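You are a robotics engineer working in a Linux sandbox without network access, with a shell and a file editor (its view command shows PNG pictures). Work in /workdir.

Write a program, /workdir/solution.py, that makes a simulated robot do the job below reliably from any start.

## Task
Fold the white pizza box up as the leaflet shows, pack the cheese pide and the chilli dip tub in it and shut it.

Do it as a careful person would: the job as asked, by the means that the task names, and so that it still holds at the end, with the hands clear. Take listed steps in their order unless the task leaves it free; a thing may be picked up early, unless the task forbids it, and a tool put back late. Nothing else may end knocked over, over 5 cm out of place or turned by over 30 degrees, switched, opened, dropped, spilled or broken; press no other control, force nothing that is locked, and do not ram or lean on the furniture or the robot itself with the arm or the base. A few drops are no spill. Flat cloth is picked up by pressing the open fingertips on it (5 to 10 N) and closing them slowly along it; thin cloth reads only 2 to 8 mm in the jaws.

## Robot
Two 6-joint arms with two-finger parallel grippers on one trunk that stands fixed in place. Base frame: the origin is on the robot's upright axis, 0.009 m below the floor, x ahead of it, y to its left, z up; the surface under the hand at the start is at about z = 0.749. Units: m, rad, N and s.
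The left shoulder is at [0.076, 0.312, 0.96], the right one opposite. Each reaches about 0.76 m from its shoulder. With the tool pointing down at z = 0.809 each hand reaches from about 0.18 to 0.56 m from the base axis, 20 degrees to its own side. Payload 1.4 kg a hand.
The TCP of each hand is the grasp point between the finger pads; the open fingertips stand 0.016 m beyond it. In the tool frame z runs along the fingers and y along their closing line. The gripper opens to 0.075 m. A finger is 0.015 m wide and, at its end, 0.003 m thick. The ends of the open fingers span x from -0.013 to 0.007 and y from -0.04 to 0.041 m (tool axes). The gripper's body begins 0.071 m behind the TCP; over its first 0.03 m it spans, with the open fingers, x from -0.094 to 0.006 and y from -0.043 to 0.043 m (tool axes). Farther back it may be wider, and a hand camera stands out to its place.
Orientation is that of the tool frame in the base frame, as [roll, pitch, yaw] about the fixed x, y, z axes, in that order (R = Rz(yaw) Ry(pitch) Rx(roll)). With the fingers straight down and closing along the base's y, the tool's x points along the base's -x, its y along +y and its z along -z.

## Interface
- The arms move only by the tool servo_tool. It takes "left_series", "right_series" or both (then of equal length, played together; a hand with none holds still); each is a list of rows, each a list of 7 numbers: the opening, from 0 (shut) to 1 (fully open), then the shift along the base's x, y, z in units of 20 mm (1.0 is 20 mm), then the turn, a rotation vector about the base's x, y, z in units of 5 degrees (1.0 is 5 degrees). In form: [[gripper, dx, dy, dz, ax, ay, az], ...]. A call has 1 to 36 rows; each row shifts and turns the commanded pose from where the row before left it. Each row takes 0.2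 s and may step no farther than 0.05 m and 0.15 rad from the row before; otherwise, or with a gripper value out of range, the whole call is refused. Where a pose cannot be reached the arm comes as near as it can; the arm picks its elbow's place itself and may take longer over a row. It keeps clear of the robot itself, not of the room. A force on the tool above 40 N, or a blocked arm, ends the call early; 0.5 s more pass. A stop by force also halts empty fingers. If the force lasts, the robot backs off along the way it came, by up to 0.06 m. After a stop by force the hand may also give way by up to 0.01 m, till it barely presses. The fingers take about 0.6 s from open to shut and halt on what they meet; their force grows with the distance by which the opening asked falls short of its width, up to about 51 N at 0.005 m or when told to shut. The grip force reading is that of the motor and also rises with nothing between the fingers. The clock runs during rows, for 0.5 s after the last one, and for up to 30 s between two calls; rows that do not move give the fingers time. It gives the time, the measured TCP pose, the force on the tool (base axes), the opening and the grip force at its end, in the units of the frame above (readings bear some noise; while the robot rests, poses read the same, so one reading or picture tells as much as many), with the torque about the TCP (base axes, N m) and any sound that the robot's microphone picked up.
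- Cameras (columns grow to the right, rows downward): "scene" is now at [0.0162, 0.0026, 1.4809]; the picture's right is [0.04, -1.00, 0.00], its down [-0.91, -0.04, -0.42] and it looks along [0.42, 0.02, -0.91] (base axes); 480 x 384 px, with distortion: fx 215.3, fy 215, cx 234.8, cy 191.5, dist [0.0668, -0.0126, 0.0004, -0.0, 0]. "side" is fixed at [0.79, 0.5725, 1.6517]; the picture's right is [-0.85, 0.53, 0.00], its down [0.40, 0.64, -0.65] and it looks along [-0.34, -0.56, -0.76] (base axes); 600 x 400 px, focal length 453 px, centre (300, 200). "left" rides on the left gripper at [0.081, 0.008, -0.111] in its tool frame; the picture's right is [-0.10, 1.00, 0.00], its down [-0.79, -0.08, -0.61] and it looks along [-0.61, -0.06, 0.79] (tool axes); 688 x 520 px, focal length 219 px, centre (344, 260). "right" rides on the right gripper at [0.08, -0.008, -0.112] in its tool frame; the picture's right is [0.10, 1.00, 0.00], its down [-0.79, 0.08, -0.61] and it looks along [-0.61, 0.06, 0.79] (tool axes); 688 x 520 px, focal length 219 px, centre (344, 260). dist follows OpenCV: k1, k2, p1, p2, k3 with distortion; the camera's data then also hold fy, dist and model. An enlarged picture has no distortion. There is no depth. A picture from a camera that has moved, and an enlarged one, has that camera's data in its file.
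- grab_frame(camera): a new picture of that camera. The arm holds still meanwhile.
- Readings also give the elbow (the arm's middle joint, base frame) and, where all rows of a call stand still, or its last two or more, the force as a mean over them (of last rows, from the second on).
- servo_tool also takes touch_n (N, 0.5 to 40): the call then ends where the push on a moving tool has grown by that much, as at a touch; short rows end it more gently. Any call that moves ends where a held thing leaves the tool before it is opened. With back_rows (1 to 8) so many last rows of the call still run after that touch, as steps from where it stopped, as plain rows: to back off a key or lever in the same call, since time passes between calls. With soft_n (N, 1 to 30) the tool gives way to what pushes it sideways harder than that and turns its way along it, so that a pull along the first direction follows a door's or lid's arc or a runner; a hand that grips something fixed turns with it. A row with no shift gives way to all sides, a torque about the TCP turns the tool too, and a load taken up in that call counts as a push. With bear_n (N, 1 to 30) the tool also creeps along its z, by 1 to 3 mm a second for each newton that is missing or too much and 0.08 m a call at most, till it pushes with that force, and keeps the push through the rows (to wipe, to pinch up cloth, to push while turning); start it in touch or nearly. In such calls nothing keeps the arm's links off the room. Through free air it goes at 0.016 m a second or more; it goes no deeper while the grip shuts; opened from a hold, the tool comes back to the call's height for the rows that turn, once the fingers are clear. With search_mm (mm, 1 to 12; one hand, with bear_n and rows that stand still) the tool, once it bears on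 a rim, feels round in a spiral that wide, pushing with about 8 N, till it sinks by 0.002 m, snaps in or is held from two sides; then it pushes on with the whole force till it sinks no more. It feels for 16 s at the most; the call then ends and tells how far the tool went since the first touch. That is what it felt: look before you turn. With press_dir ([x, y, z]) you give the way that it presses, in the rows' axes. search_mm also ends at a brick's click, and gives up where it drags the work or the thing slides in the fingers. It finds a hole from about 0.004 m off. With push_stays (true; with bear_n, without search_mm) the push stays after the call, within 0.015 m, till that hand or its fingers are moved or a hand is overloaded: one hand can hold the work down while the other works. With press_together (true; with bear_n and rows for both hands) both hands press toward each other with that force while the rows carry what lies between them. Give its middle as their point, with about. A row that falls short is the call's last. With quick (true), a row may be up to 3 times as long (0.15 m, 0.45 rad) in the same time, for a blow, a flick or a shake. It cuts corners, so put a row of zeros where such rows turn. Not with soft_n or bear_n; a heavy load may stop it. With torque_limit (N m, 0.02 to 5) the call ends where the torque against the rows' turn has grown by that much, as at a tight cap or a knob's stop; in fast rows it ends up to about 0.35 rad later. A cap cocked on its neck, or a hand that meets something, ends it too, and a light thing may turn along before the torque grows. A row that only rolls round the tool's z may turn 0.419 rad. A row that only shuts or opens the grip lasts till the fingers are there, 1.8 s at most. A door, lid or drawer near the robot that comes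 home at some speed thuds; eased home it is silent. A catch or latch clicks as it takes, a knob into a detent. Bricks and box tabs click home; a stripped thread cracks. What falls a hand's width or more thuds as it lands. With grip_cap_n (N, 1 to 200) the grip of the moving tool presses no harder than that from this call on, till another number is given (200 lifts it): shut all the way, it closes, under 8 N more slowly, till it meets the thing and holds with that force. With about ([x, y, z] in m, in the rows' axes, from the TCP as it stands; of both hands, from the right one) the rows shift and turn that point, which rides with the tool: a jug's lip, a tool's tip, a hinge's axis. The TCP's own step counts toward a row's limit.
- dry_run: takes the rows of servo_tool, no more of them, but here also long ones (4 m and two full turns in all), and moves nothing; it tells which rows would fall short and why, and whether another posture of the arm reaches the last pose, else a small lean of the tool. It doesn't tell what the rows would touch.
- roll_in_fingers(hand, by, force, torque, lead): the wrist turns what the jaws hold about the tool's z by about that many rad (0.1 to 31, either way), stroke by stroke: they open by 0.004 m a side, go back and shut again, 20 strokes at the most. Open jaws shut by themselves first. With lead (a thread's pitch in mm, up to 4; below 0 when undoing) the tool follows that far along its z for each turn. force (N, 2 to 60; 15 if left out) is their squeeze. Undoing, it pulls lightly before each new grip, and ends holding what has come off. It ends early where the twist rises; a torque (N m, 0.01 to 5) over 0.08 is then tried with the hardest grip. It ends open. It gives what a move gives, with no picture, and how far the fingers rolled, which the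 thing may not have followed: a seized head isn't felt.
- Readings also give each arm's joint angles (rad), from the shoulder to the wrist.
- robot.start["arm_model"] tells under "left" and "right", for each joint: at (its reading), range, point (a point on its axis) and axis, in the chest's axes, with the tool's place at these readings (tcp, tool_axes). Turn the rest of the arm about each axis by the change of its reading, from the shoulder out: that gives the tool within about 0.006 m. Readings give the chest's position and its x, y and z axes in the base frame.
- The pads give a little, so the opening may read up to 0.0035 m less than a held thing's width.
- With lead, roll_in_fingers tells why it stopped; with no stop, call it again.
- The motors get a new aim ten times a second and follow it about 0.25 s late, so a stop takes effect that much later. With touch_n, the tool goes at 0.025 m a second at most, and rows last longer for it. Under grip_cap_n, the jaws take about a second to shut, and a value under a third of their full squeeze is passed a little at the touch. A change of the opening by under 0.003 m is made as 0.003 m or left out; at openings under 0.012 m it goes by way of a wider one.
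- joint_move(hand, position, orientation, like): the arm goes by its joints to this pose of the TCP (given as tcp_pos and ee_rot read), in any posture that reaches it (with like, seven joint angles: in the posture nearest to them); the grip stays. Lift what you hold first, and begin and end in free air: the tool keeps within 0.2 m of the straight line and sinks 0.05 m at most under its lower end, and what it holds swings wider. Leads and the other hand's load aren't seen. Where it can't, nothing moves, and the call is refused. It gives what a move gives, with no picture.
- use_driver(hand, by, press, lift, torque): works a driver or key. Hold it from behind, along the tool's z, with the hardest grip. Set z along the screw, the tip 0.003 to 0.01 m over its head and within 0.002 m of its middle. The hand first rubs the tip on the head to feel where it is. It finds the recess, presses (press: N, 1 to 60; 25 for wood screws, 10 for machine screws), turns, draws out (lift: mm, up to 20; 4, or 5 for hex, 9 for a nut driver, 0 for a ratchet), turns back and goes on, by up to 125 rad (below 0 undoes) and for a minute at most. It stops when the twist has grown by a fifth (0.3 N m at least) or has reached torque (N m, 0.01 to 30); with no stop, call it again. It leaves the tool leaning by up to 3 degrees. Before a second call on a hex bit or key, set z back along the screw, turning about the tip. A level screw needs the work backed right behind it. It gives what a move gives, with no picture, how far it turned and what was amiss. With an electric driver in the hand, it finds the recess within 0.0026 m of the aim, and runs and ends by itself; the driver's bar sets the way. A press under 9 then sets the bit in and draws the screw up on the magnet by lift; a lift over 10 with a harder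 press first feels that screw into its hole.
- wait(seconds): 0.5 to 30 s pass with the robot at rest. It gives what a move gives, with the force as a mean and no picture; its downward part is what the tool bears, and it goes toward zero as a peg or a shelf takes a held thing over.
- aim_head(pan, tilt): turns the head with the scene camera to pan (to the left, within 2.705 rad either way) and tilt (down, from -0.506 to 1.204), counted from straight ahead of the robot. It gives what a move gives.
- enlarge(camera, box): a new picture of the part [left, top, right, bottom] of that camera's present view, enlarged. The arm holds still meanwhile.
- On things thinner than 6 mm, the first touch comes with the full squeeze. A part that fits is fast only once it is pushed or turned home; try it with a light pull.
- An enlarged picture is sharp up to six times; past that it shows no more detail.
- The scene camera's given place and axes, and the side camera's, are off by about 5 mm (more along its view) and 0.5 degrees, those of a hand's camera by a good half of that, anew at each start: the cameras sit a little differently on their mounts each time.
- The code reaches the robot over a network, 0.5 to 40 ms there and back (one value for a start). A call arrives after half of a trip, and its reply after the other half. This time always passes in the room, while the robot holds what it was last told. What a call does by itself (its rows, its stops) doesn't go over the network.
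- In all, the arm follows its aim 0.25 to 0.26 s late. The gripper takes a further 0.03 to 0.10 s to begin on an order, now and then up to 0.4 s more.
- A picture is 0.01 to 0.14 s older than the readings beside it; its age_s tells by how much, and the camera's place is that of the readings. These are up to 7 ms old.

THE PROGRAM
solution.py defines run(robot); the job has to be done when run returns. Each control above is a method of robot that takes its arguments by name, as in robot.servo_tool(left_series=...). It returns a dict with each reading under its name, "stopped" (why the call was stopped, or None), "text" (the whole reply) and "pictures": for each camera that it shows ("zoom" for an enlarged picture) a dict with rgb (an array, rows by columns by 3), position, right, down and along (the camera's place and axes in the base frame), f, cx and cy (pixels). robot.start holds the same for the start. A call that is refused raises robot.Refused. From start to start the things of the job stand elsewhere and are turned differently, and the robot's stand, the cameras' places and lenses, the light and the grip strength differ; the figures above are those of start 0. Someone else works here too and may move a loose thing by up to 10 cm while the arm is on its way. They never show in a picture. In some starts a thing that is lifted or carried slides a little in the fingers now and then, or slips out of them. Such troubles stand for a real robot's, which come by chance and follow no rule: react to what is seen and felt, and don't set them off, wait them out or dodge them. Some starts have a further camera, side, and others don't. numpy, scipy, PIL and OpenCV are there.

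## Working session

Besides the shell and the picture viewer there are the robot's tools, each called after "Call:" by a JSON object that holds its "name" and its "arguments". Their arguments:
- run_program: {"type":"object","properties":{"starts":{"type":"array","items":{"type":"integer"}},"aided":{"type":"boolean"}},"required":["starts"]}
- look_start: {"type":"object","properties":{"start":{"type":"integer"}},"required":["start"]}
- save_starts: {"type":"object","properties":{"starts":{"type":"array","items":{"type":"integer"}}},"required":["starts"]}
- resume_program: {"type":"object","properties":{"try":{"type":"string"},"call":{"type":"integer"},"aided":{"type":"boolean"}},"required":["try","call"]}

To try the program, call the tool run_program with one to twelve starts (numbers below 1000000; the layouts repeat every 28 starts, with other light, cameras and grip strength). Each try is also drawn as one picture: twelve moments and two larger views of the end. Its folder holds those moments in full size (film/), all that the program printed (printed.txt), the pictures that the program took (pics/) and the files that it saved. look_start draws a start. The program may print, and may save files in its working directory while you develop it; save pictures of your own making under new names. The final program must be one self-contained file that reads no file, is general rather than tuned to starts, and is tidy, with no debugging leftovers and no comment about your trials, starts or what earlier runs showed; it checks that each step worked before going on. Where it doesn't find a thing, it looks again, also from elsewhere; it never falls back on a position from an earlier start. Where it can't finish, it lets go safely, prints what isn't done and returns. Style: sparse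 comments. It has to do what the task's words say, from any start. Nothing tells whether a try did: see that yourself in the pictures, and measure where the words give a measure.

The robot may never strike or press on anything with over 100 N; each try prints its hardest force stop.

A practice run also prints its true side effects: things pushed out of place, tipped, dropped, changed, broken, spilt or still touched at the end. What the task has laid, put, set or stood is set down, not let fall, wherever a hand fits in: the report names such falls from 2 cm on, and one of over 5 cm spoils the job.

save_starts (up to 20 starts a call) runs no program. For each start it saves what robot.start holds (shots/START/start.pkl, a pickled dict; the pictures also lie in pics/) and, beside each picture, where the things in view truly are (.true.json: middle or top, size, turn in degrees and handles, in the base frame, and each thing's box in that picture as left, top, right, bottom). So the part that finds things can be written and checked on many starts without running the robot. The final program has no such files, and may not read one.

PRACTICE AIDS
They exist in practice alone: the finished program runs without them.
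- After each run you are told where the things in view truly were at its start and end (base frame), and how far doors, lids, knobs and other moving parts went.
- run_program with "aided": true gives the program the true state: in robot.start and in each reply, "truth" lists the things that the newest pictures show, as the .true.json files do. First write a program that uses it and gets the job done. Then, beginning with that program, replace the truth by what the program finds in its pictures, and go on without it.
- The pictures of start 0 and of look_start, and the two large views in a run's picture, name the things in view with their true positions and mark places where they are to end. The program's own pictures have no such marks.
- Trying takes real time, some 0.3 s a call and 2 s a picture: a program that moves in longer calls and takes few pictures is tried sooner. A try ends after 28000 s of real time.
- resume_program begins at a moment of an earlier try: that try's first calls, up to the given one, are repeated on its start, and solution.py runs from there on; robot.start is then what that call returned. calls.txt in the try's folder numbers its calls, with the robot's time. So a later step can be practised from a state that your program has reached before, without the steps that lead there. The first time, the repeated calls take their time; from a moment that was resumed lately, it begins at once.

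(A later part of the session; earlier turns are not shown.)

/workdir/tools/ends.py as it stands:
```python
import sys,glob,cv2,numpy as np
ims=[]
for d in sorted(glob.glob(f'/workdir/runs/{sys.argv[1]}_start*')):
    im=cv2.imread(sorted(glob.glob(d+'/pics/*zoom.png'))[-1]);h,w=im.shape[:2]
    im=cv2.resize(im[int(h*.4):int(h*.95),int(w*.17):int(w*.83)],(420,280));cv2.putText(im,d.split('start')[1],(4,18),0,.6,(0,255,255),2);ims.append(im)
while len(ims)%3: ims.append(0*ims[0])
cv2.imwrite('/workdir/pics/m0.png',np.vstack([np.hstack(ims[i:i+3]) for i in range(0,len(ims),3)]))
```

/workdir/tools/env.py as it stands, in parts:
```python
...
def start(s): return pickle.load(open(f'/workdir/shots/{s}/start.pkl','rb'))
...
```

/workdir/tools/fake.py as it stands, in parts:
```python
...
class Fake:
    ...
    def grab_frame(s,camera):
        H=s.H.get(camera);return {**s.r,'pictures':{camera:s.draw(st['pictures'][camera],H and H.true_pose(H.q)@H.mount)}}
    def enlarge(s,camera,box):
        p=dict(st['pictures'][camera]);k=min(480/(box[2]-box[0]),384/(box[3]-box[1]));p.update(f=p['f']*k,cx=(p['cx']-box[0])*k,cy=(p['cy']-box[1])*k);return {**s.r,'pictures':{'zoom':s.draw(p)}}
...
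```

Call:
{"name": "run_program", "arguments": {"starts": [378,379,380,381,382,383,384,385,386,387,388,389]}}

```text
start 378: the program ran to its end; ended at 1058 s after 471 calls; force stops 0; side effects: none; picture: runs/115_start378/film.png
truly, at the start (base frame, m): white pizza box middle [0.499, 0.091, 0.743], turned 115.0 degrees; cheese pide middle [0.469, 0.42, 0.759], turned -165.0 degrees; white pizza box inside top [0.498, 0.09, 0.745], turned 115.0 degrees; chilli dip tub middle [0.342, -0.26, 0.758], turned -60.0 degrees; white pizza box left lid wing middle [0.389, -0.11, 0.743], turned to 0.0 degrees (shut 90.0, open 0.0); white pizza box lid flap middle [0.257, -0.024, 0.743], turned to 0.0 degrees (shut 90.0, open 0.0); white pizza box lid middle [0.334, 0.012, 0.743], turned to 0.0 degrees (shut 90.0, open 0.0); white pizza box left back ear middle [0.477, -0.079, 0.743], turned to 0.0 degrees (shut 90.0, open 0.0); white pizza box back wall middle [0.414, 0.05, 0.743], turned to -0.0 degrees (shut 90.0, open 0.0); white pizza box right lid wing middle [0.274, 0.132, 0.743], turned to 0.0 degrees (shut 90.0, open 0.0); white pizza box left side middle [0.561, -0.04, 0.743], turned to 0.0 degrees (shut 90.0, open 0.0); white pizza box right back ear middle [0.353, 0.18, 0.743], turned to 0.0 degrees (shut 90.0, open 0.0); pide board middle [0.469, 0.42, 0.745], turned 107.0 degrees; white pizza box right side middle [0.438, 0.221, 0.743], turned to 0.0 degrees (shut 90.0, open 0.0); white pizza box left front ear middle [0.649, 0.002, 0.743], turned to -0.0 degrees (shut 90.0, open 0.0); white pizza box front wall middle [0.585, 0.131, 0.743], turned to -0.0 degrees (shut 90.0, open 0.0)
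truly, at the end (base frame, m): white pizza box middle [0.389, -0.017, 0.743], turned -95.0 degrees; cheese pide middle [0.378, -0.005, 0.756], turned 77.0 degrees; white pizza box inside top [0.39, -0.017, 0.745], turned -95.0 degrees; chilli dip tub middle [0.411, -0.088, 0.761], turned -44.0 degrees; pide board middle [0.469, 0.419, 0.745], turned 107.0 degrees; white pizza box right side middle [0.379, -0.138, 0.766], turned to 89.8 degrees (shut 90.0, open 0.0)
truly, parts that move: white pizza box left lid wing turns from 90 (shut) to 0 (open) degrees: 0 at the start, 0 to 148.8 on the way, 88.5 at the end; white pizza box lid flap turns from 90 (shut) to 0 (open) degrees: 0 at the start, -16.1 to 128.3 on the way, 85.6 at the end; white pizza box lid turns from 90 (shut) to 0 (open) degrees: 0 at the start, -1.1 to 94 on the way, 94 at the end; white pizza box left back ear turns from 90 (shut) to 0 (open) degrees: 0 at the start, -31.3 to 153.5 on the way, 90 at the end; white pizza box back wall turns from 90 (shut) to 0 (open) degrees: -0 at the start, -0.9 to 90.5 on the way, 88.8 at the end; white pizza box right lid wing turns from 90 (shut) to 0 (open) degrees: 0 at the start, 0 to 148.9 on the way, 88.6 at the end; white pizza box left side turns from 90 (shut) to 0 (open) degrees: 0 at the start, 0 to 147.4 on the way, 89.6 at the end; white pizza box right back ear turns from 90 (shut) to 0 (open) degrees: 0 at the start, -27.9 to 148 on the way, 89.4 at the end
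The box is folded, packed and shut.

start 379: the program ran to its end; ended at 984 s after 440 calls; force stops 0; side effects: none; picture: runs/115_start379/film.png
truly, at the start (base frame, m): white pizza box middle [0.379, -0.096, 0.751], turned -96.0 degrees; cheese pide middle [0.403, 0.286, 0.766], turned -130.0 degrees; white pizza box inside top [0.381, -0.096, 0.752], turned -96.0 degrees; chilli dip tub middle [0.488, -0.338, 0.765], turned 66.0 degrees; white pizza box left front ear middle [0.297, 0.057, 0.751], turned to -0.0 degrees (shut 90.0, open 0.0); white pizza box left side middle [0.394, 0.048, 0.751], turned to 0.0 degrees (shut 90.0, open 0.0); white pizza box inner wall middle [0.235, -0.081, 0.751], turned to -0.0 degrees (shut 90.0, open 0.0); white pizza box wall top middle [0.26, -0.084, 0.751], turned to -0.0 degrees (shut 90.0, open 0.0); white pizza box front wall middle [0.286, -0.087, 0.751], turned to -0.0 degrees (shut 90.0, open 0.0); white pizza box right front ear middle [0.269, -0.23, 0.751], turned to -0.0 degrees (shut 90.0, open 0.0); white pizza box left back ear middle [0.487, 0.038, 0.751], turned to 0.0 degrees (shut 90.0, open 0.0); white pizza box right side middle [0.365, -0.239, 0.751], turned to 0.0 degrees (shut 90.0, open 0.0); pide board middle [0.403, 0.286, 0.752], turned 142.0 degrees; white pizza box right back ear middle [0.458, -0.248, 0.751], turned to 0.0 degrees (shut 90.0, open 0.0); white pizza box back wall middle [0.473, -0.105, 0.751], turned to -0.0 degrees (shut 90.0, open 0.0); white pizza box left lid wing middle [0.578, 0.019, 0.751], turned to 0.0 degrees (shut 90.0, open 0.0)
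truly, at the end (base frame, m): white pizza box middle [0.384, 0.007, 0.751], turned -92.0 degrees; cheese pide middle [0.378, 0.016, 0.763], turned 81.0 degrees; white pizza box inside top [0.386, 0.007, 0.752], turned -92.0 degrees; chilli dip tub middle [0.415, -0.064, 0.768], turned 84.0 degrees; pide board middle [0.403, 0.286, 0.752], turned 142.0 degrees
truly, parts that move: white pizza box left front ear turns from 90 (shut) to 0 (open) degrees: -0 at the start, -27.9 to 153.5 on the way, 89.6 at the end; white pizza box left side turns from 90 (shut) to 0 (open) degrees: 0 at the start, 0 to 146.5 on the way, 89.6 at the end; white pizza box inner wall turns from 90 (shut) to 0 (open) degrees: -0 at the start, -0 to 109.6 on the way, 91 at the end; white pizza box wall top turns from 90 (shut) to 0 (open) degrees: -0 at the start, -0 to 98 on the way, 88.1 at the end; white pizza box front wall turns from 90 (shut) to 0 (open) degrees: -0 at the start, -0 to 91.2 on the way, 89.3 at the end; white pizza box right front ear turns from 90 (shut) to 0 (open) degrees: -0 at the start, -27.9 to 152.7 on the way, 89.6 at the end; white pizza box left back ear turns from 90 (shut) to 0 (open) degrees: 0 at the start, -27.9 to 153.8 on the way, 90.4 at the end; white pizza box right side turns from 90 (shut) to 0 (open) degrees: 0 at the start, 0 to 146.5 on the way, 89.8 at the end
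The box is folded, packed and shut.

start 380: the program ran to its end; ended at 1044 s after 470 calls; force stops 0; side effects: none; picture: runs/115_start380/film.png
truly, at the start (base frame, m): white pizza box middle [0.383, 0.071, 0.744], turned 105.0 degrees; cheese pide middle [0.424, 0.549, 0.759], turned -39.0 degrees; white pizza box inside top [0.381, 0.07, 0.745], turned 105.0 degrees; chilli dip tub middle [0.374, -0.157, 0.758], turned -125.0 degrees; white pizza box left lid wing middle [0.237, -0.106, 0.744], turned to 0.0 degrees (shut 90.0, open 0.0); white pizza box left back ear middle [0.329, -0.092, 0.744], turned to 0.0 degrees (shut 90.0, open 0.0); white pizza box lid middle [0.206, 0.024, 0.744], turned to -0.0 degrees (shut 90.0, open 0.0); white pizza box back wall middle [0.292, 0.047, 0.744], turned to -0.0 degrees (shut 90.0, open 0.0); white pizza box lid flap middle [0.124, 0.002, 0.744], turned to -0.0 degrees (shut 90.0, open 0.0); white pizza box left side middle [0.42, -0.069, 0.744], turned to 0.0 degrees (shut 90.0, open 0.0); white pizza box right lid wing middle [0.169, 0.153, 0.744], turned to 0.0 degrees (shut 90.0, open 0.0); white pizza box right back ear middle [0.256, 0.186, 0.744], turned to 0.0 degrees (shut 90.0, open 0.0); pide board middle [0.424, 0.549, 0.745], turned -127.0 degrees; white pizza box front wall middle [0.474, 0.095, 0.744], turned to -0.0 degrees (shut 90.0, open 0.0); white pizza box left front ear middle [0.513, -0.044, 0.744], turned to -0.0 degrees (shut 90.0, open 0.0); white pizza box right side middle [0.346, 0.21, 0.744], turned to 0.0 degrees (shut 90.0, open 0.0)
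truly, at the end (base frame, m): white pizza box middle [0.377, 0.003, 0.744], turned -92.0 degrees; cheese pide middle [0.371, 0.018, 0.756], turned -102.0 degrees; white pizza box inside top [0.379, 0.003, 0.745], turned -92.0 degrees; chilli dip tub middle [0.404, -0.068, 0.761], turned -136.0 degrees; pide board middle [0.424, 0.549, 0.745], turned -127.0 degrees
truly, parts that move: white pizza box left lid wing turns from 90 (shut) to 0 (open) degrees: 0 at the start, 0 to 148.5 on the way, 88.4 at the end; white pizza box left back ear turns from 90 (shut) to 0 (open) degrees: 0 at the start, -27.7 to 157.9 on the way, 92.6 at the end; white pizza box lid turns from 90 (shut) to 0 (open) degrees: -0 at the start, -1 to 94.2 on the way, 94.2 at the end; white pizza box back wall turns from 90 (shut) to 0 (open) degrees: -0 at the start, -0.9 to 90.3 on the way, 88.8 at the end; white pizza box lid flap turns from 90 (shut) to 0 (open) degrees: -0 at the start, -13.1 to 127.7 on the way, 85.4 at the end; white pizza box left side turns from 90 (shut) to 0 (open) degrees: 0 at the start, 0 to 146 on the way, 89.8 at the end; white pizza box right lid wing turns from 90 (shut) to 0 (open) degrees: 0 at the start, 0 to 147.1 on the way, 87.6 at the end; white pizza box right back ear turns from 90 (shut) to 0 (open) degrees: 0 at the start, -30.2 to 152.2 on the way, 89.4 at the end
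The box is folded, packed and shut.

start 381: the program ran to its end; ended at 1015 s after 456 calls; force stops 0; side effects: none; picture: runs/115_start381/film.png
truly, at the start (base frame, m): white pizza box middle [0.427, -0.083, 0.751], turned -63.0 degrees; cheese pide middle [0.558, 0.336, 0.767], turned -56.0 degrees; white pizza box inside top [0.429, -0.082, 0.753], turned -63.0 degrees; chilli dip tub middle [0.545, -0.308, 0.766], turned 168.0 degrees; pide board middle [0.558, 0.336, 0.753], turned -144.0 degrees; white pizza box right front ear middle [0.407, -0.255, 0.751], turned to -0.0 degrees (shut 90.0, open 0.0); white pizza box inner wall middle [0.298, -0.149, 0.751], turned to 0.0 degrees (shut 90.0, open 0.0); white pizza box wall top middle [0.32, -0.138, 0.751], turned to -0.0 degrees (shut 90.0, open 0.0)
truly, at the end (base frame, m): white pizza box middle [0.377, 0.006, 0.751], turned -93.0 degrees; cheese pide middle [0.368, 0.016, 0.764], turned -102.0 degrees; white pizza box inside top [0.378, 0.006, 0.753], turned -93.0 degrees; chilli dip tub middle [0.4, -0.066, 0.769], turned 96.0 degrees
truly, parts that move: white pizza box right front ear turns from 90 (shut) to 0 (open) degrees: -0 at the start, -28.2 to 153.3 on the way, 89.6 at the end; white pizza box inner wall turns from 90 (shut) to 0 (open) degrees: 0 at the start, 0 to 109.3 on the way, 89.1 at the end; white pizza box wall top turns from 90 (shut) to 0 (open) degrees: -0 at the start, -0 to 97.6 on the way, 90 at the end; white pizza box left side turns from 90 (shut) to 0 (open) degrees: 0 at the start, 0 to 145.9 on the way, 90.6 at the end; white pizza box left back ear turns from 90 (shut) to 0 (open) degrees: 0 at the start, -27.5 to 148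 on the way, 86.9 at the end; white pizza box left front ear turns from 90 (shut) to 0 (open) degrees: -0 at the start, -27.5 to 153 on the way, 89.6 at the end; white pizza box back wall turns from 90 (shut) to 0 (open) degrees: -0 at the start, -1.4 to 90.4 on the way, 87.4 at the end; white pizza box left lid wing turns from 90 (shut) to 0 (open) degrees: 0 at the start, 0 to 149.5 on the way, 88.9 at the end
Trouble (fold the back): the card is not in the left hand
Trouble (pack the tub): the tub is not in the fingers
The box is folded, packed and shut.

start 382: the program ran to its end; ended at 1013 s after 456 calls; force stops 1, the hardest at 40 N; side effects: none; picture: runs/115_start382/film.png
truly, at the start (base frame, m): white pizza box middle [0.411, 0.117, 0.743], turned -95.0 degrees; cheese pide middle [0.512, 0.446, 0.759], turned 29.0 degrees; white pizza box inside top [0.413, 0.117, 0.745], turned -95.0 degrees; chilli dip tub middle [0.343, -0.12, 0.758], turned 70.0 degrees; white pizza box right front ear middle [0.303, -0.019, 0.743], turned to -0.0 degrees (shut 90.0, open 0.0); white pizza box right side middle [0.4, -0.027, 0.743], turned to 0.0 degrees (shut 90.0, open 0.0); white pizza box wall top middle [0.292, 0.127, 0.743], turned to -0.0 degrees (shut 90.0, open 0.0); white pizza box inner wall middle [0.266, 0.129, 0.743], turned to -0.0 degrees (shut 90.0, open 0.0); white pizza box front wall middle [0.317, 0.125, 0.743], turned to -0.0 degrees (shut 90.0, open 0.0); white pizza box right back ear middle [0.493, -0.034, 0.743], turned to 0.0 degrees (shut 90.0, open 0.0); white pizza box back wall middle [0.505, 0.109, 0.743], turned to -0.0 degrees (shut 90.0, open 0.0); pide board middle [0.512, 0.446, 0.745],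 turned -59.0 degrees; white pizza box left front ear middle [0.327, 0.269, 0.743], turned to -0.0 degrees (shut 90.0, open 0.0); white pizza box right lid wing middle [0.586, -0.032, 0.743], turned to 0.0 degrees (shut 90.0, open 0.0); white pizza box left side middle [0.423, 0.261, 0.743], turned to 0.0 degrees (shut 90.0, open 0.0); white pizza box lid middle [0.594, 0.102, 0.743], turned to -0.0 degrees (shut 90.0, open 0.0)
truly, at the end (base frame, m): white pizza box middle [0.379, 0.004, 0.743], turned -92.0 degrees; cheese pide middle [0.376, 0.009, 0.756], turned -100.0 degrees; white pizza box inside top [0.38, 0.004, 0.745], turned -92.0 degrees; chilli dip tub middle [0.41, -0.067, 0.761], turned 27.0 degrees; pide board middle [0.512, 0.446, 0.745], turned -59.0 degrees
truly, parts that move: white pizza box right front ear turns from 90 (shut) to 0 (open) degrees: -0 at the start, -27.9 to 152.7 on the way, 89.6 at the end; white pizza box right side turns from 90 (shut) to 0 (open) degrees: 0 at the start, 0 to 146.6 on the way, 89.8 at the end; white pizza box wall top turns from 90 (shut) to 0 (open) degrees: -0 at the start, -0 to 97 on the way, 88.9 at the end; white pizza box inner wall turns from 90 (shut) to 0 (open) degrees: -0 at the start, -0 to 109.4 on the way, 90.2 at the end; white pizza box front wall turns from 90 (shut) to 0 (open) degrees: -0 at the start, -0 to 91.3 on the way, 89.3 at the end; white pizza box right back ear turns from 90 (shut) to 0 (open) degrees: 0 at the start, -27.9 to 155.3 on the way, 89.4 at the end; white pizza box back wall turns from 90 (shut) to 0 (open) degrees: -0 at the start, -0.9 to 90.5 on the way, 88.4 at the end; white pizza box left front ear turns from 90 (shut) to 0 (open) degrees: -0 at the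 start, -27.9 to 153 on the way, 89.6 at the end
Trouble (lay the box ready): the arm stopped short: stopped in row 13 (right hand): the force on the tool passed its limit at 40 N (the readings are from after the stop); the commanded pose is now the measured one
The box is folded, packed and shut.

start 383: the program ran to its end; ended at 1021 s after 457 calls; force stops 0; side effects: none; picture: runs/115_start383/film.png
truly, at the start (base frame, m): white pizza box middle [0.42, 0.006, 0.745], turned -110.0 degrees; cheese pide middle [0.479, 0.305, 0.76], turned -33.0 degrees; white pizza box inside top [0.422, 0.005, 0.746], turned -110.0 degrees; chilli dip tub middle [0.444, -0.301, 0.759], turned -154.0 degrees; white pizza box right side middle [0.372, -0.13, 0.745], turned to 0.0 degrees (shut 90.0, open 0.0); white pizza box right front ear middle [0.281, -0.097, 0.745], turned to -0.0 degrees (shut 90.0, open 0.0); white pizza box right back ear middle [0.46, -0.161, 0.745], turned to 0.0 degrees (shut 90.0, open 0.0); white pizza box right lid wing middle [0.551, -0.183, 0.745], turned to 0.0 degrees (shut 90.0, open 0.0); white pizza box front wall middle [0.331, 0.037, 0.745], turned to -0.0 degrees (shut 90.0, open 0.0); white pizza box back wall middle [0.509, -0.026, 0.745], turned to -0.0 degrees (shut 90.0, open 0.0); white pizza box wall top middle [0.307, 0.046, 0.745], turned to -0.0 degrees (shut 90.0, open 0.0); white pizza box inner wall middle [0.283, 0.055, 0.745], turned to -0.0 degrees (shut 90.0, open 0.0); white pizza box lid middle [0.593, -0.056, 0.745], turned to -0.0 degrees (shut 90.0, open 0.0); pide board middle [0.479, 0.305, 0.746], turned -121.0 degrees; white pizza box lid flap middle [0.673, -0.084, 0.745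], turned to 0.0 degrees (shut 90.0, open 0.0); white pizza box left side middle [0.469, 0.142, 0.745], turned to 0.0 degrees (shut 90.0, open 0.0)
truly, at the end (base frame, m): white pizza box middle [0.374, 0.004, 0.745], turned -93.0 degrees; cheese pide middle [0.37, 0.011, 0.757], turned -99.0 degrees; white pizza box inside top [0.376, 0.004, 0.746], turned -93.0 degrees; chilli dip tub middle [0.403, -0.069, 0.762], turned -137.0 degrees; pide board middle [0.479, 0.305, 0.746], turned -121.0 degrees
truly, parts that move: white pizza box right side turns from 90 (shut) to 0 (open) degrees: 0 at the start, 0 to 157.8 on the way, 90 at the end; white pizza box right front ear turns from 90 (shut) to 0 (open) degrees: -0 at the start, -68.6 to 158.5 on the way, 89.6 at the end; white pizza box right back ear turns from 90 (shut) to 0 (open) degrees: 0 at the start, -68.5 to 152 on the way, 89.4 at the end; white pizza box right lid wing turns from 90 (shut) to 0 (open) degrees: 0 at the start, 0 to 148 on the way, 87.9 at the end; white pizza box front wall turns from 90 (shut) to 0 (open) degrees: -0 at the start, -0 to 91.5 on the way, 89.4 at the end; white pizza box back wall turns from 90 (shut) to 0 (open) degrees: -0 at the start, -0.9 to 87.4 on the way, 87.4 at the end; white pizza box wall top turns from 90 (shut) to 0 (open) degrees: -0 at the start, -0 to 95.4 on the way, 86 at the end; white pizza box inner wall turns from 90 (shut) to 0 (open) degrees: -0 at the start, -0 to 109.3 on the way, 93.1 at the end
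The box is folded, packed and shut.

start 384: the program ran to its end; ended at 1055 s after 473 calls; force stops 0; side effects: none; picture: runs/115_start384/film.png
truly, at the start (base frame, m): white pizza box middle [0.525, 0.017, 0.741], turned 71.0 degrees; cheese pide middle [0.669, 0.385, 0.757], turned 71.0 degrees; white pizza box inside top [0.523, 0.017, 0.743], turned 71.0 degrees; chilli dip tub middle [0.523, -0.296, 0.756], turned 176.0 degrees; white pizza box left lid wing middle [0.305, -0.048, 0.741], turned to 0.0 degrees (shut 90.0, open 0.0); white pizza box left back ear middle [0.389, -0.088, 0.741], turned to 0.0 degrees (shut 90.0, open 0.0); white pizza box left side middle [0.477, -0.119, 0.741], turned to 0.0 degrees (shut 90.0, open 0.0); white pizza box lid middle [0.352, 0.078, 0.741], turned to 0.0 degrees (shut 90.0, open 0.0); white pizza box back wall middle [0.436, 0.048, 0.741], turned to -0.0 degrees (shut 90.0, open 0.0); white pizza box lid flap middle [0.272, 0.106, 0.741], turned to 0.0 degrees (shut 90.0, open 0.0); white pizza box left front ear middle [0.568, -0.151, 0.741], turned to -0.0 degrees (shut 90.0, open 0.0); white pizza box front wall middle [0.614, -0.015, 0.741], turned to -0.0 degrees (shut 90.0, open 0.0); white pizza box right lid wing middle [0.394, 0.205, 0.741], turned to 0.0 degrees (shut 90.0, open 0.0); white pizza box wall top middle [0.638, -0.023, 0.741], turned to -0.0 degrees (shut 90.0, open 0.0); white pizza box right back ear middle [0.485, 0.183, 0.741], turned to 0.0 degrees (shut 90.0, open 0.0); white pizza box inner wall middle [0.662, -0.032, 0.741], turned to -0.0 degrees (shut 90.0, open 0.0)
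truly, at the end (base frame, m): white pizza box middle [0.37, 0.011, 0.741], turned -90.0 degrees; cheese pide middle [0.363, 0.014, 0.754], turned -96.0 degrees; white pizza box inside top [0.372, 0.011, 0.743], turned -90.0 degrees; chilli dip tub middle [0.4, -0.06, 0.759], turned -164.0 degrees
truly, parts that move: white pizza box left lid wing turns from 90 (shut) to 0 (open) degrees: 0 at the start, 0 to 149.2 on the way, 88.6 at the end; white pizza box left back ear turns from 90 (shut) to 0 (open) degrees: 0 at the start, -27.9 to 153.6 on the way, 90 at the end; white pizza box left side turns from 90 (shut) to 0 (open) degrees: 0 at the start, 0 to 146.6 on the way, 89.6 at the end; white pizza box lid turns from 90 (shut) to 0 (open) degrees: 0 at the start, -1.2 to 94.1 on the way, 94 at the end; white pizza box back wall turns from 90 (shut) to 0 (open) degrees: -0 at the start, -0.8 to 90.5 on the way, 88.7 at the end; white pizza box lid flap turns from 90 (shut) to 0 (open) degrees: 0 at the start, -17.4 to 127 on the way, 85.6 at the end; white pizza box left front ear turns from 90 (shut) to 0 (open) degrees: -0 at the start, -27.9 to 152.8 on the way, 89.6 at the end; white pizza box front wall turns from 90 (shut) to 0 (open) degrees: -0 at the start, -0 to 91.1 on the way, 89.3 at the end
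The box is folded, packed and shut.

start 385: the program ran to its end; ended at 993 s after 442 calls; force stops 0; side effects: none; picture: runs/115_start385/film.png
truly, at the start (base frame, m): white pizza box middle [0.422, -0.096, 0.736], turned -102.0 degrees; cheese pide middle [0.508, 0.236, 0.751], turned 167.0 degrees; white pizza box inside top [0.424, -0.097, 0.737], turned -102.0 degrees; chilli dip tub middle [0.372, -0.317, 0.75], turned -107.0 degrees; white pizza box left front ear middle [0.359, 0.065, 0.736], turned to -0.0 degrees (shut 90.0, open 0.0); white pizza box inner wall middle [0.28, -0.065, 0.736], turned to -0.0 degrees (shut 90.0, open 0.0); white pizza box wall top middle [0.305, -0.07, 0.736], turned to -0.0 degrees (shut 90.0, open 0.0); white pizza box front wall middle [0.33, -0.076, 0.736], turned to -0.0 degrees (shut 90.0, open 0.0); white pizza box left side middle [0.453, 0.044, 0.736], turned to 0.0 degrees (shut 90.0, open 0.0); white pizza box left back ear middle [0.545, 0.024, 0.736], turned to 0.0 degrees (shut 90.0, open 0.0); pide board middle [0.508, 0.236, 0.737], turned 79.0 degrees; white pizza box right front ear middle [0.297, -0.216, 0.736], turned to -0.0 degrees (shut 90.0, open 0.0); white pizza box back wall middle [0.514, -0.117, 0.736], turned to -0.0 degrees (shut 90.0, open 0.0); white pizza box right side middle [0.391, -0.237, 0.736], turned to 0.0 degrees (shut 90.0, open 0.0); white pizza box right back ear middle [0.483, -0.257, 0.736], turned to 0.0 degrees (shut 90.0, open 0.0)
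truly, at the end (base frame, m): white pizza box middle [0.38, 0.003, 0.736], turned -91.0 degrees; cheese pide middle [0.376, 0.01, 0.748], turned 82.0 degrees; white pizza box inside top [0.382, 0.003, 0.737], turned -91.0 degrees; chilli dip tub middle [0.411, -0.066, 0.753], turned -88.0 degrees
truly, parts that move: white pizza box left front ear turns from 90 (shut) to 0 (open) degrees: -0 at the start, -22.6 to 152.6 on the way, 89.6 at the end; white pizza box inner wall turns from 90 (shut) to 0 (open) degrees: -0 at the start, -0 to 110.4 on the way, 89.3 at the end; white pizza box wall top turns from 90 (shut) to 0 (open) degrees: -0 at the start, -0 to 97.8 on the way, 89.8 at the end; white pizza box front wall turns from 90 (shut) to 0 (open) degrees: -0 at the start, -0 to 91.5 on the way, 89.3 at the end; white pizza box left side turns from 90 (shut) to 0 (open) degrees: 0 at the start, 0 to 144.1 on the way, 90.9 at the end; white pizza box left back ear turns from 90 (shut) to 0 (open) degrees: 0 at the start, -22.5 to 148 on the way, 86.9 at the end; white pizza box right front ear turns from 90 (shut) to 0 (open) degrees: -0 at the start, -49.9 to 158 on the way, 89.6 at the end; white pizza box back wall turns from 90 (shut) to 0 (open) degrees: -0 at the start, -0.8 to 90.4 on the way, 87.4 at the end
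The box is folded, packed and shut.

start 386: the program ran to its end; ended at 1049 s after 469 calls; force stops 0; side effects: none; picture: runs/115_start386/film.png
truly, at the start (base frame, m): white pizza box middle [0.436, -0.026, 0.75], turned -110.0 degrees; cheese pide middle [0.458, 0.376, 0.766], turned -125.0 degrees; white pizza box inside top [0.438, -0.027, 0.752], turned -110.0 degrees; chilli dip tub middle [0.398, -0.252, 0.765], turned -40.0 degrees; white pizza box left front ear middle [0.393, 0.142, 0.75], turned to -0.0 degrees (shut 90.0, open 0.0); white pizza box inner wall middle [0.299, 0.022, 0.75], turned to -0.0 degrees (shut 90.0, open 0.0); white pizza box wall top middle [0.323, 0.014, 0.75], turned to -0.0 degrees (shut 90.0, open 0.0); white pizza box front wall middle [0.347, 0.005, 0.75], turned to -0.0 degrees (shut 90.0, open 0.0); white pizza box left side middle [0.484, 0.11, 0.75], turned to 0.0 degrees (shut 90.0, open 0.0); pide board middle [0.458, 0.376, 0.752], turned 147.0 degrees; white pizza box right front ear middle [0.297, -0.13, 0.75], turned to -0.0 degrees (shut 90.0, open 0.0); white pizza box left back ear middle [0.573, 0.078, 0.75], turned to 0.0 degrees (shut 90.0, open 0.0); white pizza box back wall middle [0.525, -0.058, 0.75], turned to -0.0 degrees (shut 90.0, open 0.0); white pizza box right side middle [0.388, -0.162, 0.75], turned to 0.0 degrees (shut 90.0, open 0.0); white pizza box right back ear middle [0.476, -0.193, 0.75], turned to 0.0 degrees (shut 90.0, open 0.0); white pizza box left lid wing middle [0.656, 0.038, 0.75], turned to 0.0 degrees (shut 90.0, open 0.0)
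truly, at the end (base frame, m): white pizza box middle [0.359, 0.001, 0.75], turned -93.0 degrees; cheese pide middle [0.349, 0.017, 0.763], turned 80.0 degrees; white pizza box inside top [0.361, 0.001, 0.752], turned -93.0 degrees; chilli dip tub middle [0.383, -0.066, 0.768], turned -22.0 degrees; pide board middle [0.457, 0.377, 0.752], turned 147.0 degrees
truly, parts that move: white pizza box left front ear turns from 90 (shut) to 0 (open) degrees: -0 at the start, -24.5 to 152.5 on the way, 89.6 at the end; white pizza box inner wall turns from 90 (shut) to 0 (open) degrees: -0 at the start, -0 to 110 on the way, 90.5 at the end; white pizza box wall top turns from 90 (shut) to 0 (open) degrees: -0 at the start, -0 to 97.7 on the way, 88.6 at the end; white pizza box front wall turns from 90 (shut) to 0 (open) degrees: -0 at the start, -0 to 91.4 on the way, 89.3 at the end; white pizza box left side turns from 90 (shut) to 0 (open) degrees: 0 at the start, 0 to 144.8 on the way, 90.5 at the end; white pizza box right front ear turns from 90 (shut) to 0 (open) degrees: -0 at the start, -28.3 to 152.9 on the way, 89.6 at the end; white pizza box left back ear turns from 90 (shut) to 0 (open) degrees: 0 at the start, -24.4 to 152.4 on the way, 90 at the end; white pizza box back wall turns from 90 (shut) to 0 (open) degrees: -0 at the start, -0.9 to 90.5 on the way, 88.1 at the end
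The box is folded, packed and shut.

start 387: the program ran to its end; ended at 990 s after 443 calls; force stops 0; side effects: none; picture: runs/115_start387/film.png
truly, at the start (base frame, m): white pizza box middle [0.399, 0.067, 0.743], turned -77.0 degrees; cheese pide middle [0.49, 0.376, 0.759], turned -150.0 degrees; white pizza box inside top [0.401, 0.068, 0.745], turned -77.0 degrees; chilli dip tub middle [0.292, -0.165, 0.758], turned 27.0 degrees; white pizza box right front ear middle [0.339, -0.095, 0.743], turned to -0.0 degrees (shut 90.0, open 0.0); white pizza box inner wall middle [0.258, 0.034, 0.743], turned to -0.0 degrees (shut 90.0, open 0.0); white pizza box wall top middle [0.283, 0.039, 0.743], turned to -0.0 degrees (shut 90.0, open 0.0); white pizza box front wall middle [0.308, 0.045, 0.743], turned to -0.0 degrees (shut 90.0, open 0.0); white pizza box right side middle [0.433, -0.073, 0.743], turned to 0.0 degrees (shut 90.0, open 0.0); white pizza box left front ear middle [0.272, 0.185, 0.743], turned to -0.0 degrees (shut 90.0, open 0.0); white pizza box right back ear middle [0.524, -0.051, 0.743], turned to 0.0 degrees (shut 90.0, open 0.0); white pizza box back wall middle [0.491, 0.089, 0.743], turned to -0.0 degrees (shut 90.0, open 0.0); white pizza box left side middle [0.366, 0.208, 0.743], turned to 0.0 degrees (shut 90.0, open 0.0); pide board middle [0.49, 0.376, 0.745], turned 122.0 degrees; white pizza box left back ear middle [0.457, 0.229, 0.743], turned to 0.0 degrees (shut 90.0, open 0.0); white pizza box right lid wing middle [0.612, -0.019, 0.743], turned to 0.0 degrees (shut 90.0, open 0.0)
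truly, at the end (base frame, m): white pizza box middle [0.377, 0.009, 0.743], turned -91.0 degrees; cheese pide middle [0.375, 0.022, 0.756], turned 81.0 degrees; white pizza box inside top [0.378, 0.009, 0.745], turned -91.0 degrees; chilli dip tub middle [0.406, -0.061, 0.761], turned -14.0 degrees; pide board middle [0.49, 0.376, 0.745], turned 122.0 degrees
truly, parts that move: white pizza box right front ear turns from 90 (shut) to 0 (open) degrees: -0 at the start, -27.4 to 152.9 on the way, 89.6 at the end; white pizza box inner wall turns from 90 (shut) to 0 (open) degrees: -0 at the start, -0 to 110.8 on the way, 92.4 at the end; white pizza box wall top turns from 90 (shut) to 0 (open) degrees: -0 at the start, -0 to 97.6 on the way, 86.7 at the end; white pizza box front wall turns from 90 (shut) to 0 (open) degrees: -0 at the start, -0 to 91.4 on the way, 89.4 at the end; white pizza box right side turns from 90 (shut) to 0 (open) degrees: 0 at the start, 0 to 145.9 on the way, 90.2 at the end; white pizza box left front ear turns from 90 (shut) to 0 (open) degrees: -0 at the start, -27.9 to 153.3 on the way, 89.6 at the end; white pizza box right back ear turns from 90 (shut) to 0 (open) degrees: 0 at the start, -27.4 to 151.8 on the way, 89.4 at the end; white pizza box back wall turns from 90 (shut) to 0 (open) degrees: -0 at the start, -0.9 to 90.5 on the way, 36 at the end
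The box is folded, packed and shut.

start 388: the program ran to its end; ended at 1018 s after 462 calls; force stops 0; side effects: none; picture: runs/115_start388/film.png
truly, at the start (base frame, m): white pizza box middle [0.441, 0.002, 0.748], turned -113.0 degrees; cheese pide middle [0.455, 0.398, 0.763], turned 172.0 degrees; white pizza box inside top [0.442, 0.001, 0.749], turned -113.0 degrees; chilli dip tub middle [0.36, -0.221, 0.762], turned -122.0 degrees; white pizza box right front ear middle [0.295, -0.093, 0.748], turned to -0.0 degrees (shut 90.0, open 0.0); white pizza box right side middle [0.384, -0.131, 0.748], turned to 0.0 degrees (shut 90.0, open 0.0); white pizza box front wall middle [0.354, 0.038, 0.748], turned to -0.0 degrees (shut 90.0, open 0.0); white pizza box wall top middle [0.33, 0.049, 0.748], turned to -0.0 degrees (shut 90.0, open 0.0); white pizza box inner wall middle [0.307, 0.058, 0.748], turned to -0.0 degrees (shut 90.0, open 0.0); white pizza box right back ear middle [0.471, -0.168, 0.748], turned to 0.0 degrees (shut 90.0, open 0.0); white pizza box left front ear middle [0.408, 0.172, 0.748], turned to -0.0 degrees (shut 90.0, open 0.0); white pizza box back wall middle [0.528, -0.035, 0.748], turned to -0.0 degrees (shut 90.0, open 0.0); white pizza box right lid wing middle [0.56, -0.195, 0.748], turned to 0.0 degrees (shut 90.0, open 0.0); white pizza box left side middle [0.497, 0.134, 0.748], turned to 0.0 degrees (shut 90.0, open 0.0); white pizza box lid middle [0.61, -0.07, 0.748], turned to -0.0 degrees (shut 90.0, open 0.0); white pizza box left back ear middle [0.583, 0.097, 0.748], turned to 0.0 degrees (shut 90.0, open 0.0)
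truly, at the end (base frame, m): white pizza box middle [0.369, 0.004, 0.748], turned -92.0 degrees; cheese pide middle [0.36, 0.014, 0.76], turned 79.0 degrees; white pizza box inside top [0.371, 0.003, 0.749], turned -92.0 degrees; chilli dip tub middle [0.392, -0.067, 0.765], turned -104.0 degrees; pide board middle [0.455, 0.398, 0.749], turned 84.0 degrees
truly, parts that move: white pizza box right front ear turns from 90 (shut) to 0 (open) degrees: -0 at the start, -68.7 to 158 on the way, 89.6 at the end; white pizza box right side turns from 90 (shut) to 0 (open) degrees: 0 at the start, 0 to 157.8 on the way, 90.7 at the end; white pizza box front wall turns from 90 (shut) to 0 (open) degrees: -0 at the start, -0 to 91.4 on the way, 89.3 at the end; white pizza box wall top turns from 90 (shut) to 0 (open) degrees: -0 at the start, -0 to 97.5 on the way, 88.6 at the end; white pizza box inner wall turns from 90 (shut) to 0 (open) degrees: -0 at the start, -0 to 109.3 on the way, 90.5 at the end; white pizza box right back ear turns from 90 (shut) to 0 (open) degrees: 0 at the start, -68.7 to 147.6 on the way, 89.4 at the end; white pizza box left front ear turns from 90 (shut) to 0 (open) degrees: -0 at the start, -27.9 to 152.2 on the way, 89.6 at the end; white pizza box back wall turns from 90 (shut) to 0 (open) degrees: -0 at the start, -0.9 to 90.5 on the way, 87.8 at the end
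The box is folded, packed and shut.

start 389: the program ran to its end; ended at 1233 s after 586 calls; force stops 0; side effects: none; picture: runs/115_start389/film.png
truly, at the start (base frame, m): white pizza box middle [0.47, -0.112, 0.736], turned -96.0 degrees; cheese pide middle [0.39, 0.215, 0.751], turned -36.0 degrees; white pizza box inside top [0.471, -0.112, 0.737], turned -96.0 degrees; chilli dip tub middle [0.371, -0.325, 0.75], turned -95.0 degrees; white pizza box right front ear middle [0.359, -0.246, 0.736], turned to -0.0 degrees (shut 90.0, open 0.0); white pizza box left front ear middle [0.388, 0.041, 0.736], turned to -0.0 degrees (shut 90.0, open 0.0); white pizza box wall top middle [0.35, -0.1, 0.736], turned to -0.0 degrees (shut 90.0, open 0.0); white pizza box inner wall middle [0.325, -0.097, 0.736], turned to 0.0 degrees (shut 90.0, open 0.0); white pizza box front wall middle [0.376, -0.103, 0.736], turned to -0.0 degrees (shut 90.0, open 0.0); white pizza box right side middle [0.455, -0.256, 0.736], turned to 0.0 degrees (shut 90.0, open 0.0); pide board middle [0.39, 0.215, 0.737], turned -124.0 degrees; white pizza box left side middle [0.484, 0.031, 0.736], turned to 0.0 degrees (shut 90.0, open 0.0); white pizza box right back ear middle [0.548, -0.265, 0.736], turned to 0.0 degrees (shut 90.0, open 0.0); white pizza box back wall middle [0.563, -0.122, 0.736], turned to -0.0 degrees (shut 90.0, open 0.0); white pizza box left back ear middle [0.578, 0.021, 0.736], turned to 0.0 degrees (shut 90.0, open 0.0); white pizza box right lid wing middle [0.641, -0.265, 0.736], turned to 0.0 degrees (shut 90.0, open 0.0)
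truly, at the end (base frame, m): white pizza box middle [0.377, -0.047, 0.736], turned -90.0 degrees; cheese pide middle [0.375, -0.04, 0.748], turned -97.0 degrees; white pizza box inside top [0.379, -0.047, 0.737], turned -90.0 degrees; chilli dip tub middle [0.399, -0.283, 0.756], turned -18.0 degrees; pide board middle [0.391, 0.215, 0.737], turned -124.0 degrees; white pizza box right side middle [0.378, -0.169, 0.758], turned to 89.9 degrees (shut 90.0, open 0.0); white pizza box right front ear middle [0.309, -0.14, 0.758], turned to 89.6 degrees (shut 90.0, open 0.0)
truly, parts that move: white pizza box right front ear turns from 90 (shut) to 0 (open) degrees: -0 at the start, -24.5 to 158.1 on the way, 89.6 at the end; white pizza box left front ear turns from 90 (shut) to 0 (open) degrees: -0 at the start, -24.7 to 153.2 on the way, 89.6 at the end; white pizza box wall top turns from 90 (shut) to 0 (open) degrees: -0 at the start, -0 to 98 on the way, 85.6 at the end; white pizza box inner wall turns from 90 (shut) to 0 (open) degrees: 0 at the start, 0 to 110.7 on the way, 93.5 at the end; white pizza box front wall turns from 90 (shut) to 0 (open) degrees: -0 at the start, -0 to 91.5 on the way, 89.4 at the end; white pizza box right side turns from 90 (shut) to 0 (open) degrees: 0 at the start, 0 to 144.8 on the way, 89.9 at the end; white pizza box left side turns from 90 (shut) to 0 (open) degrees: 0 at the start, 0 to 144.9 on the way, 89.2 at the end; white pizza box right back ear turns from 90 (shut) to 0 (open) degrees: 0 at the start, -24.5 to 153.1 on the way, 89.9 at the end
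Trouble (pack the tub): the tub is not in the fingers
Trouble (pack the tub): the tub is not in sight
Trouble (pack the tub): the tub is not in sight
Trouble (pack the tub): the tub is not in sight
Trouble (pack the tub): the tub is not in sight
Not done, from this step on: pack the tub (it did not work in 5 tries).
```

```bash
cd /workdir && python3 tools/ends.py 115
```

```text
(no output)
```

View /workdir/pics/m0.png

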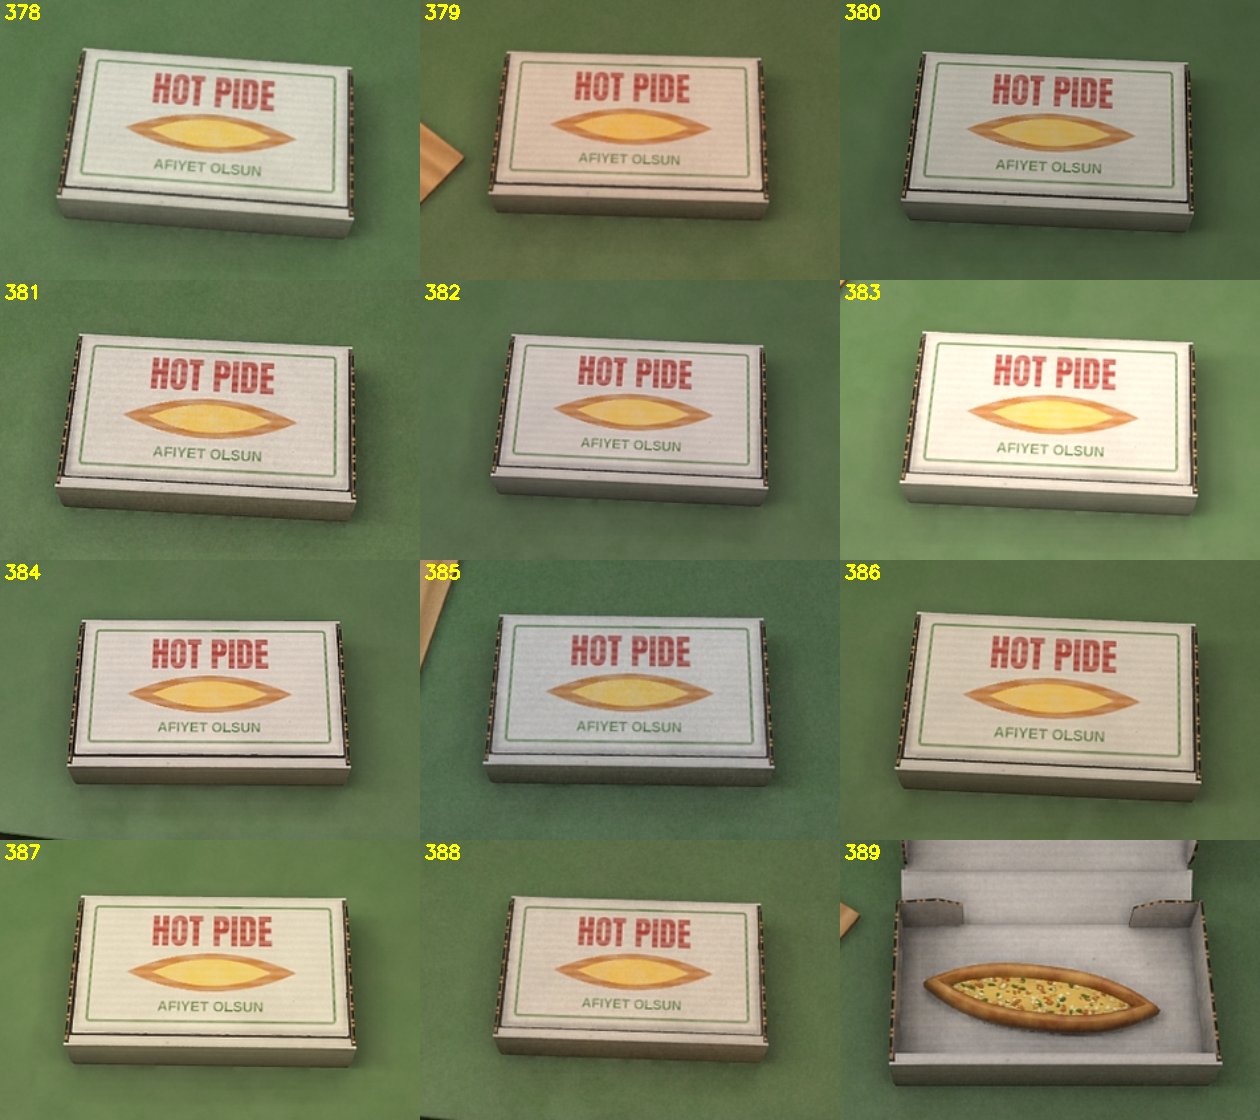

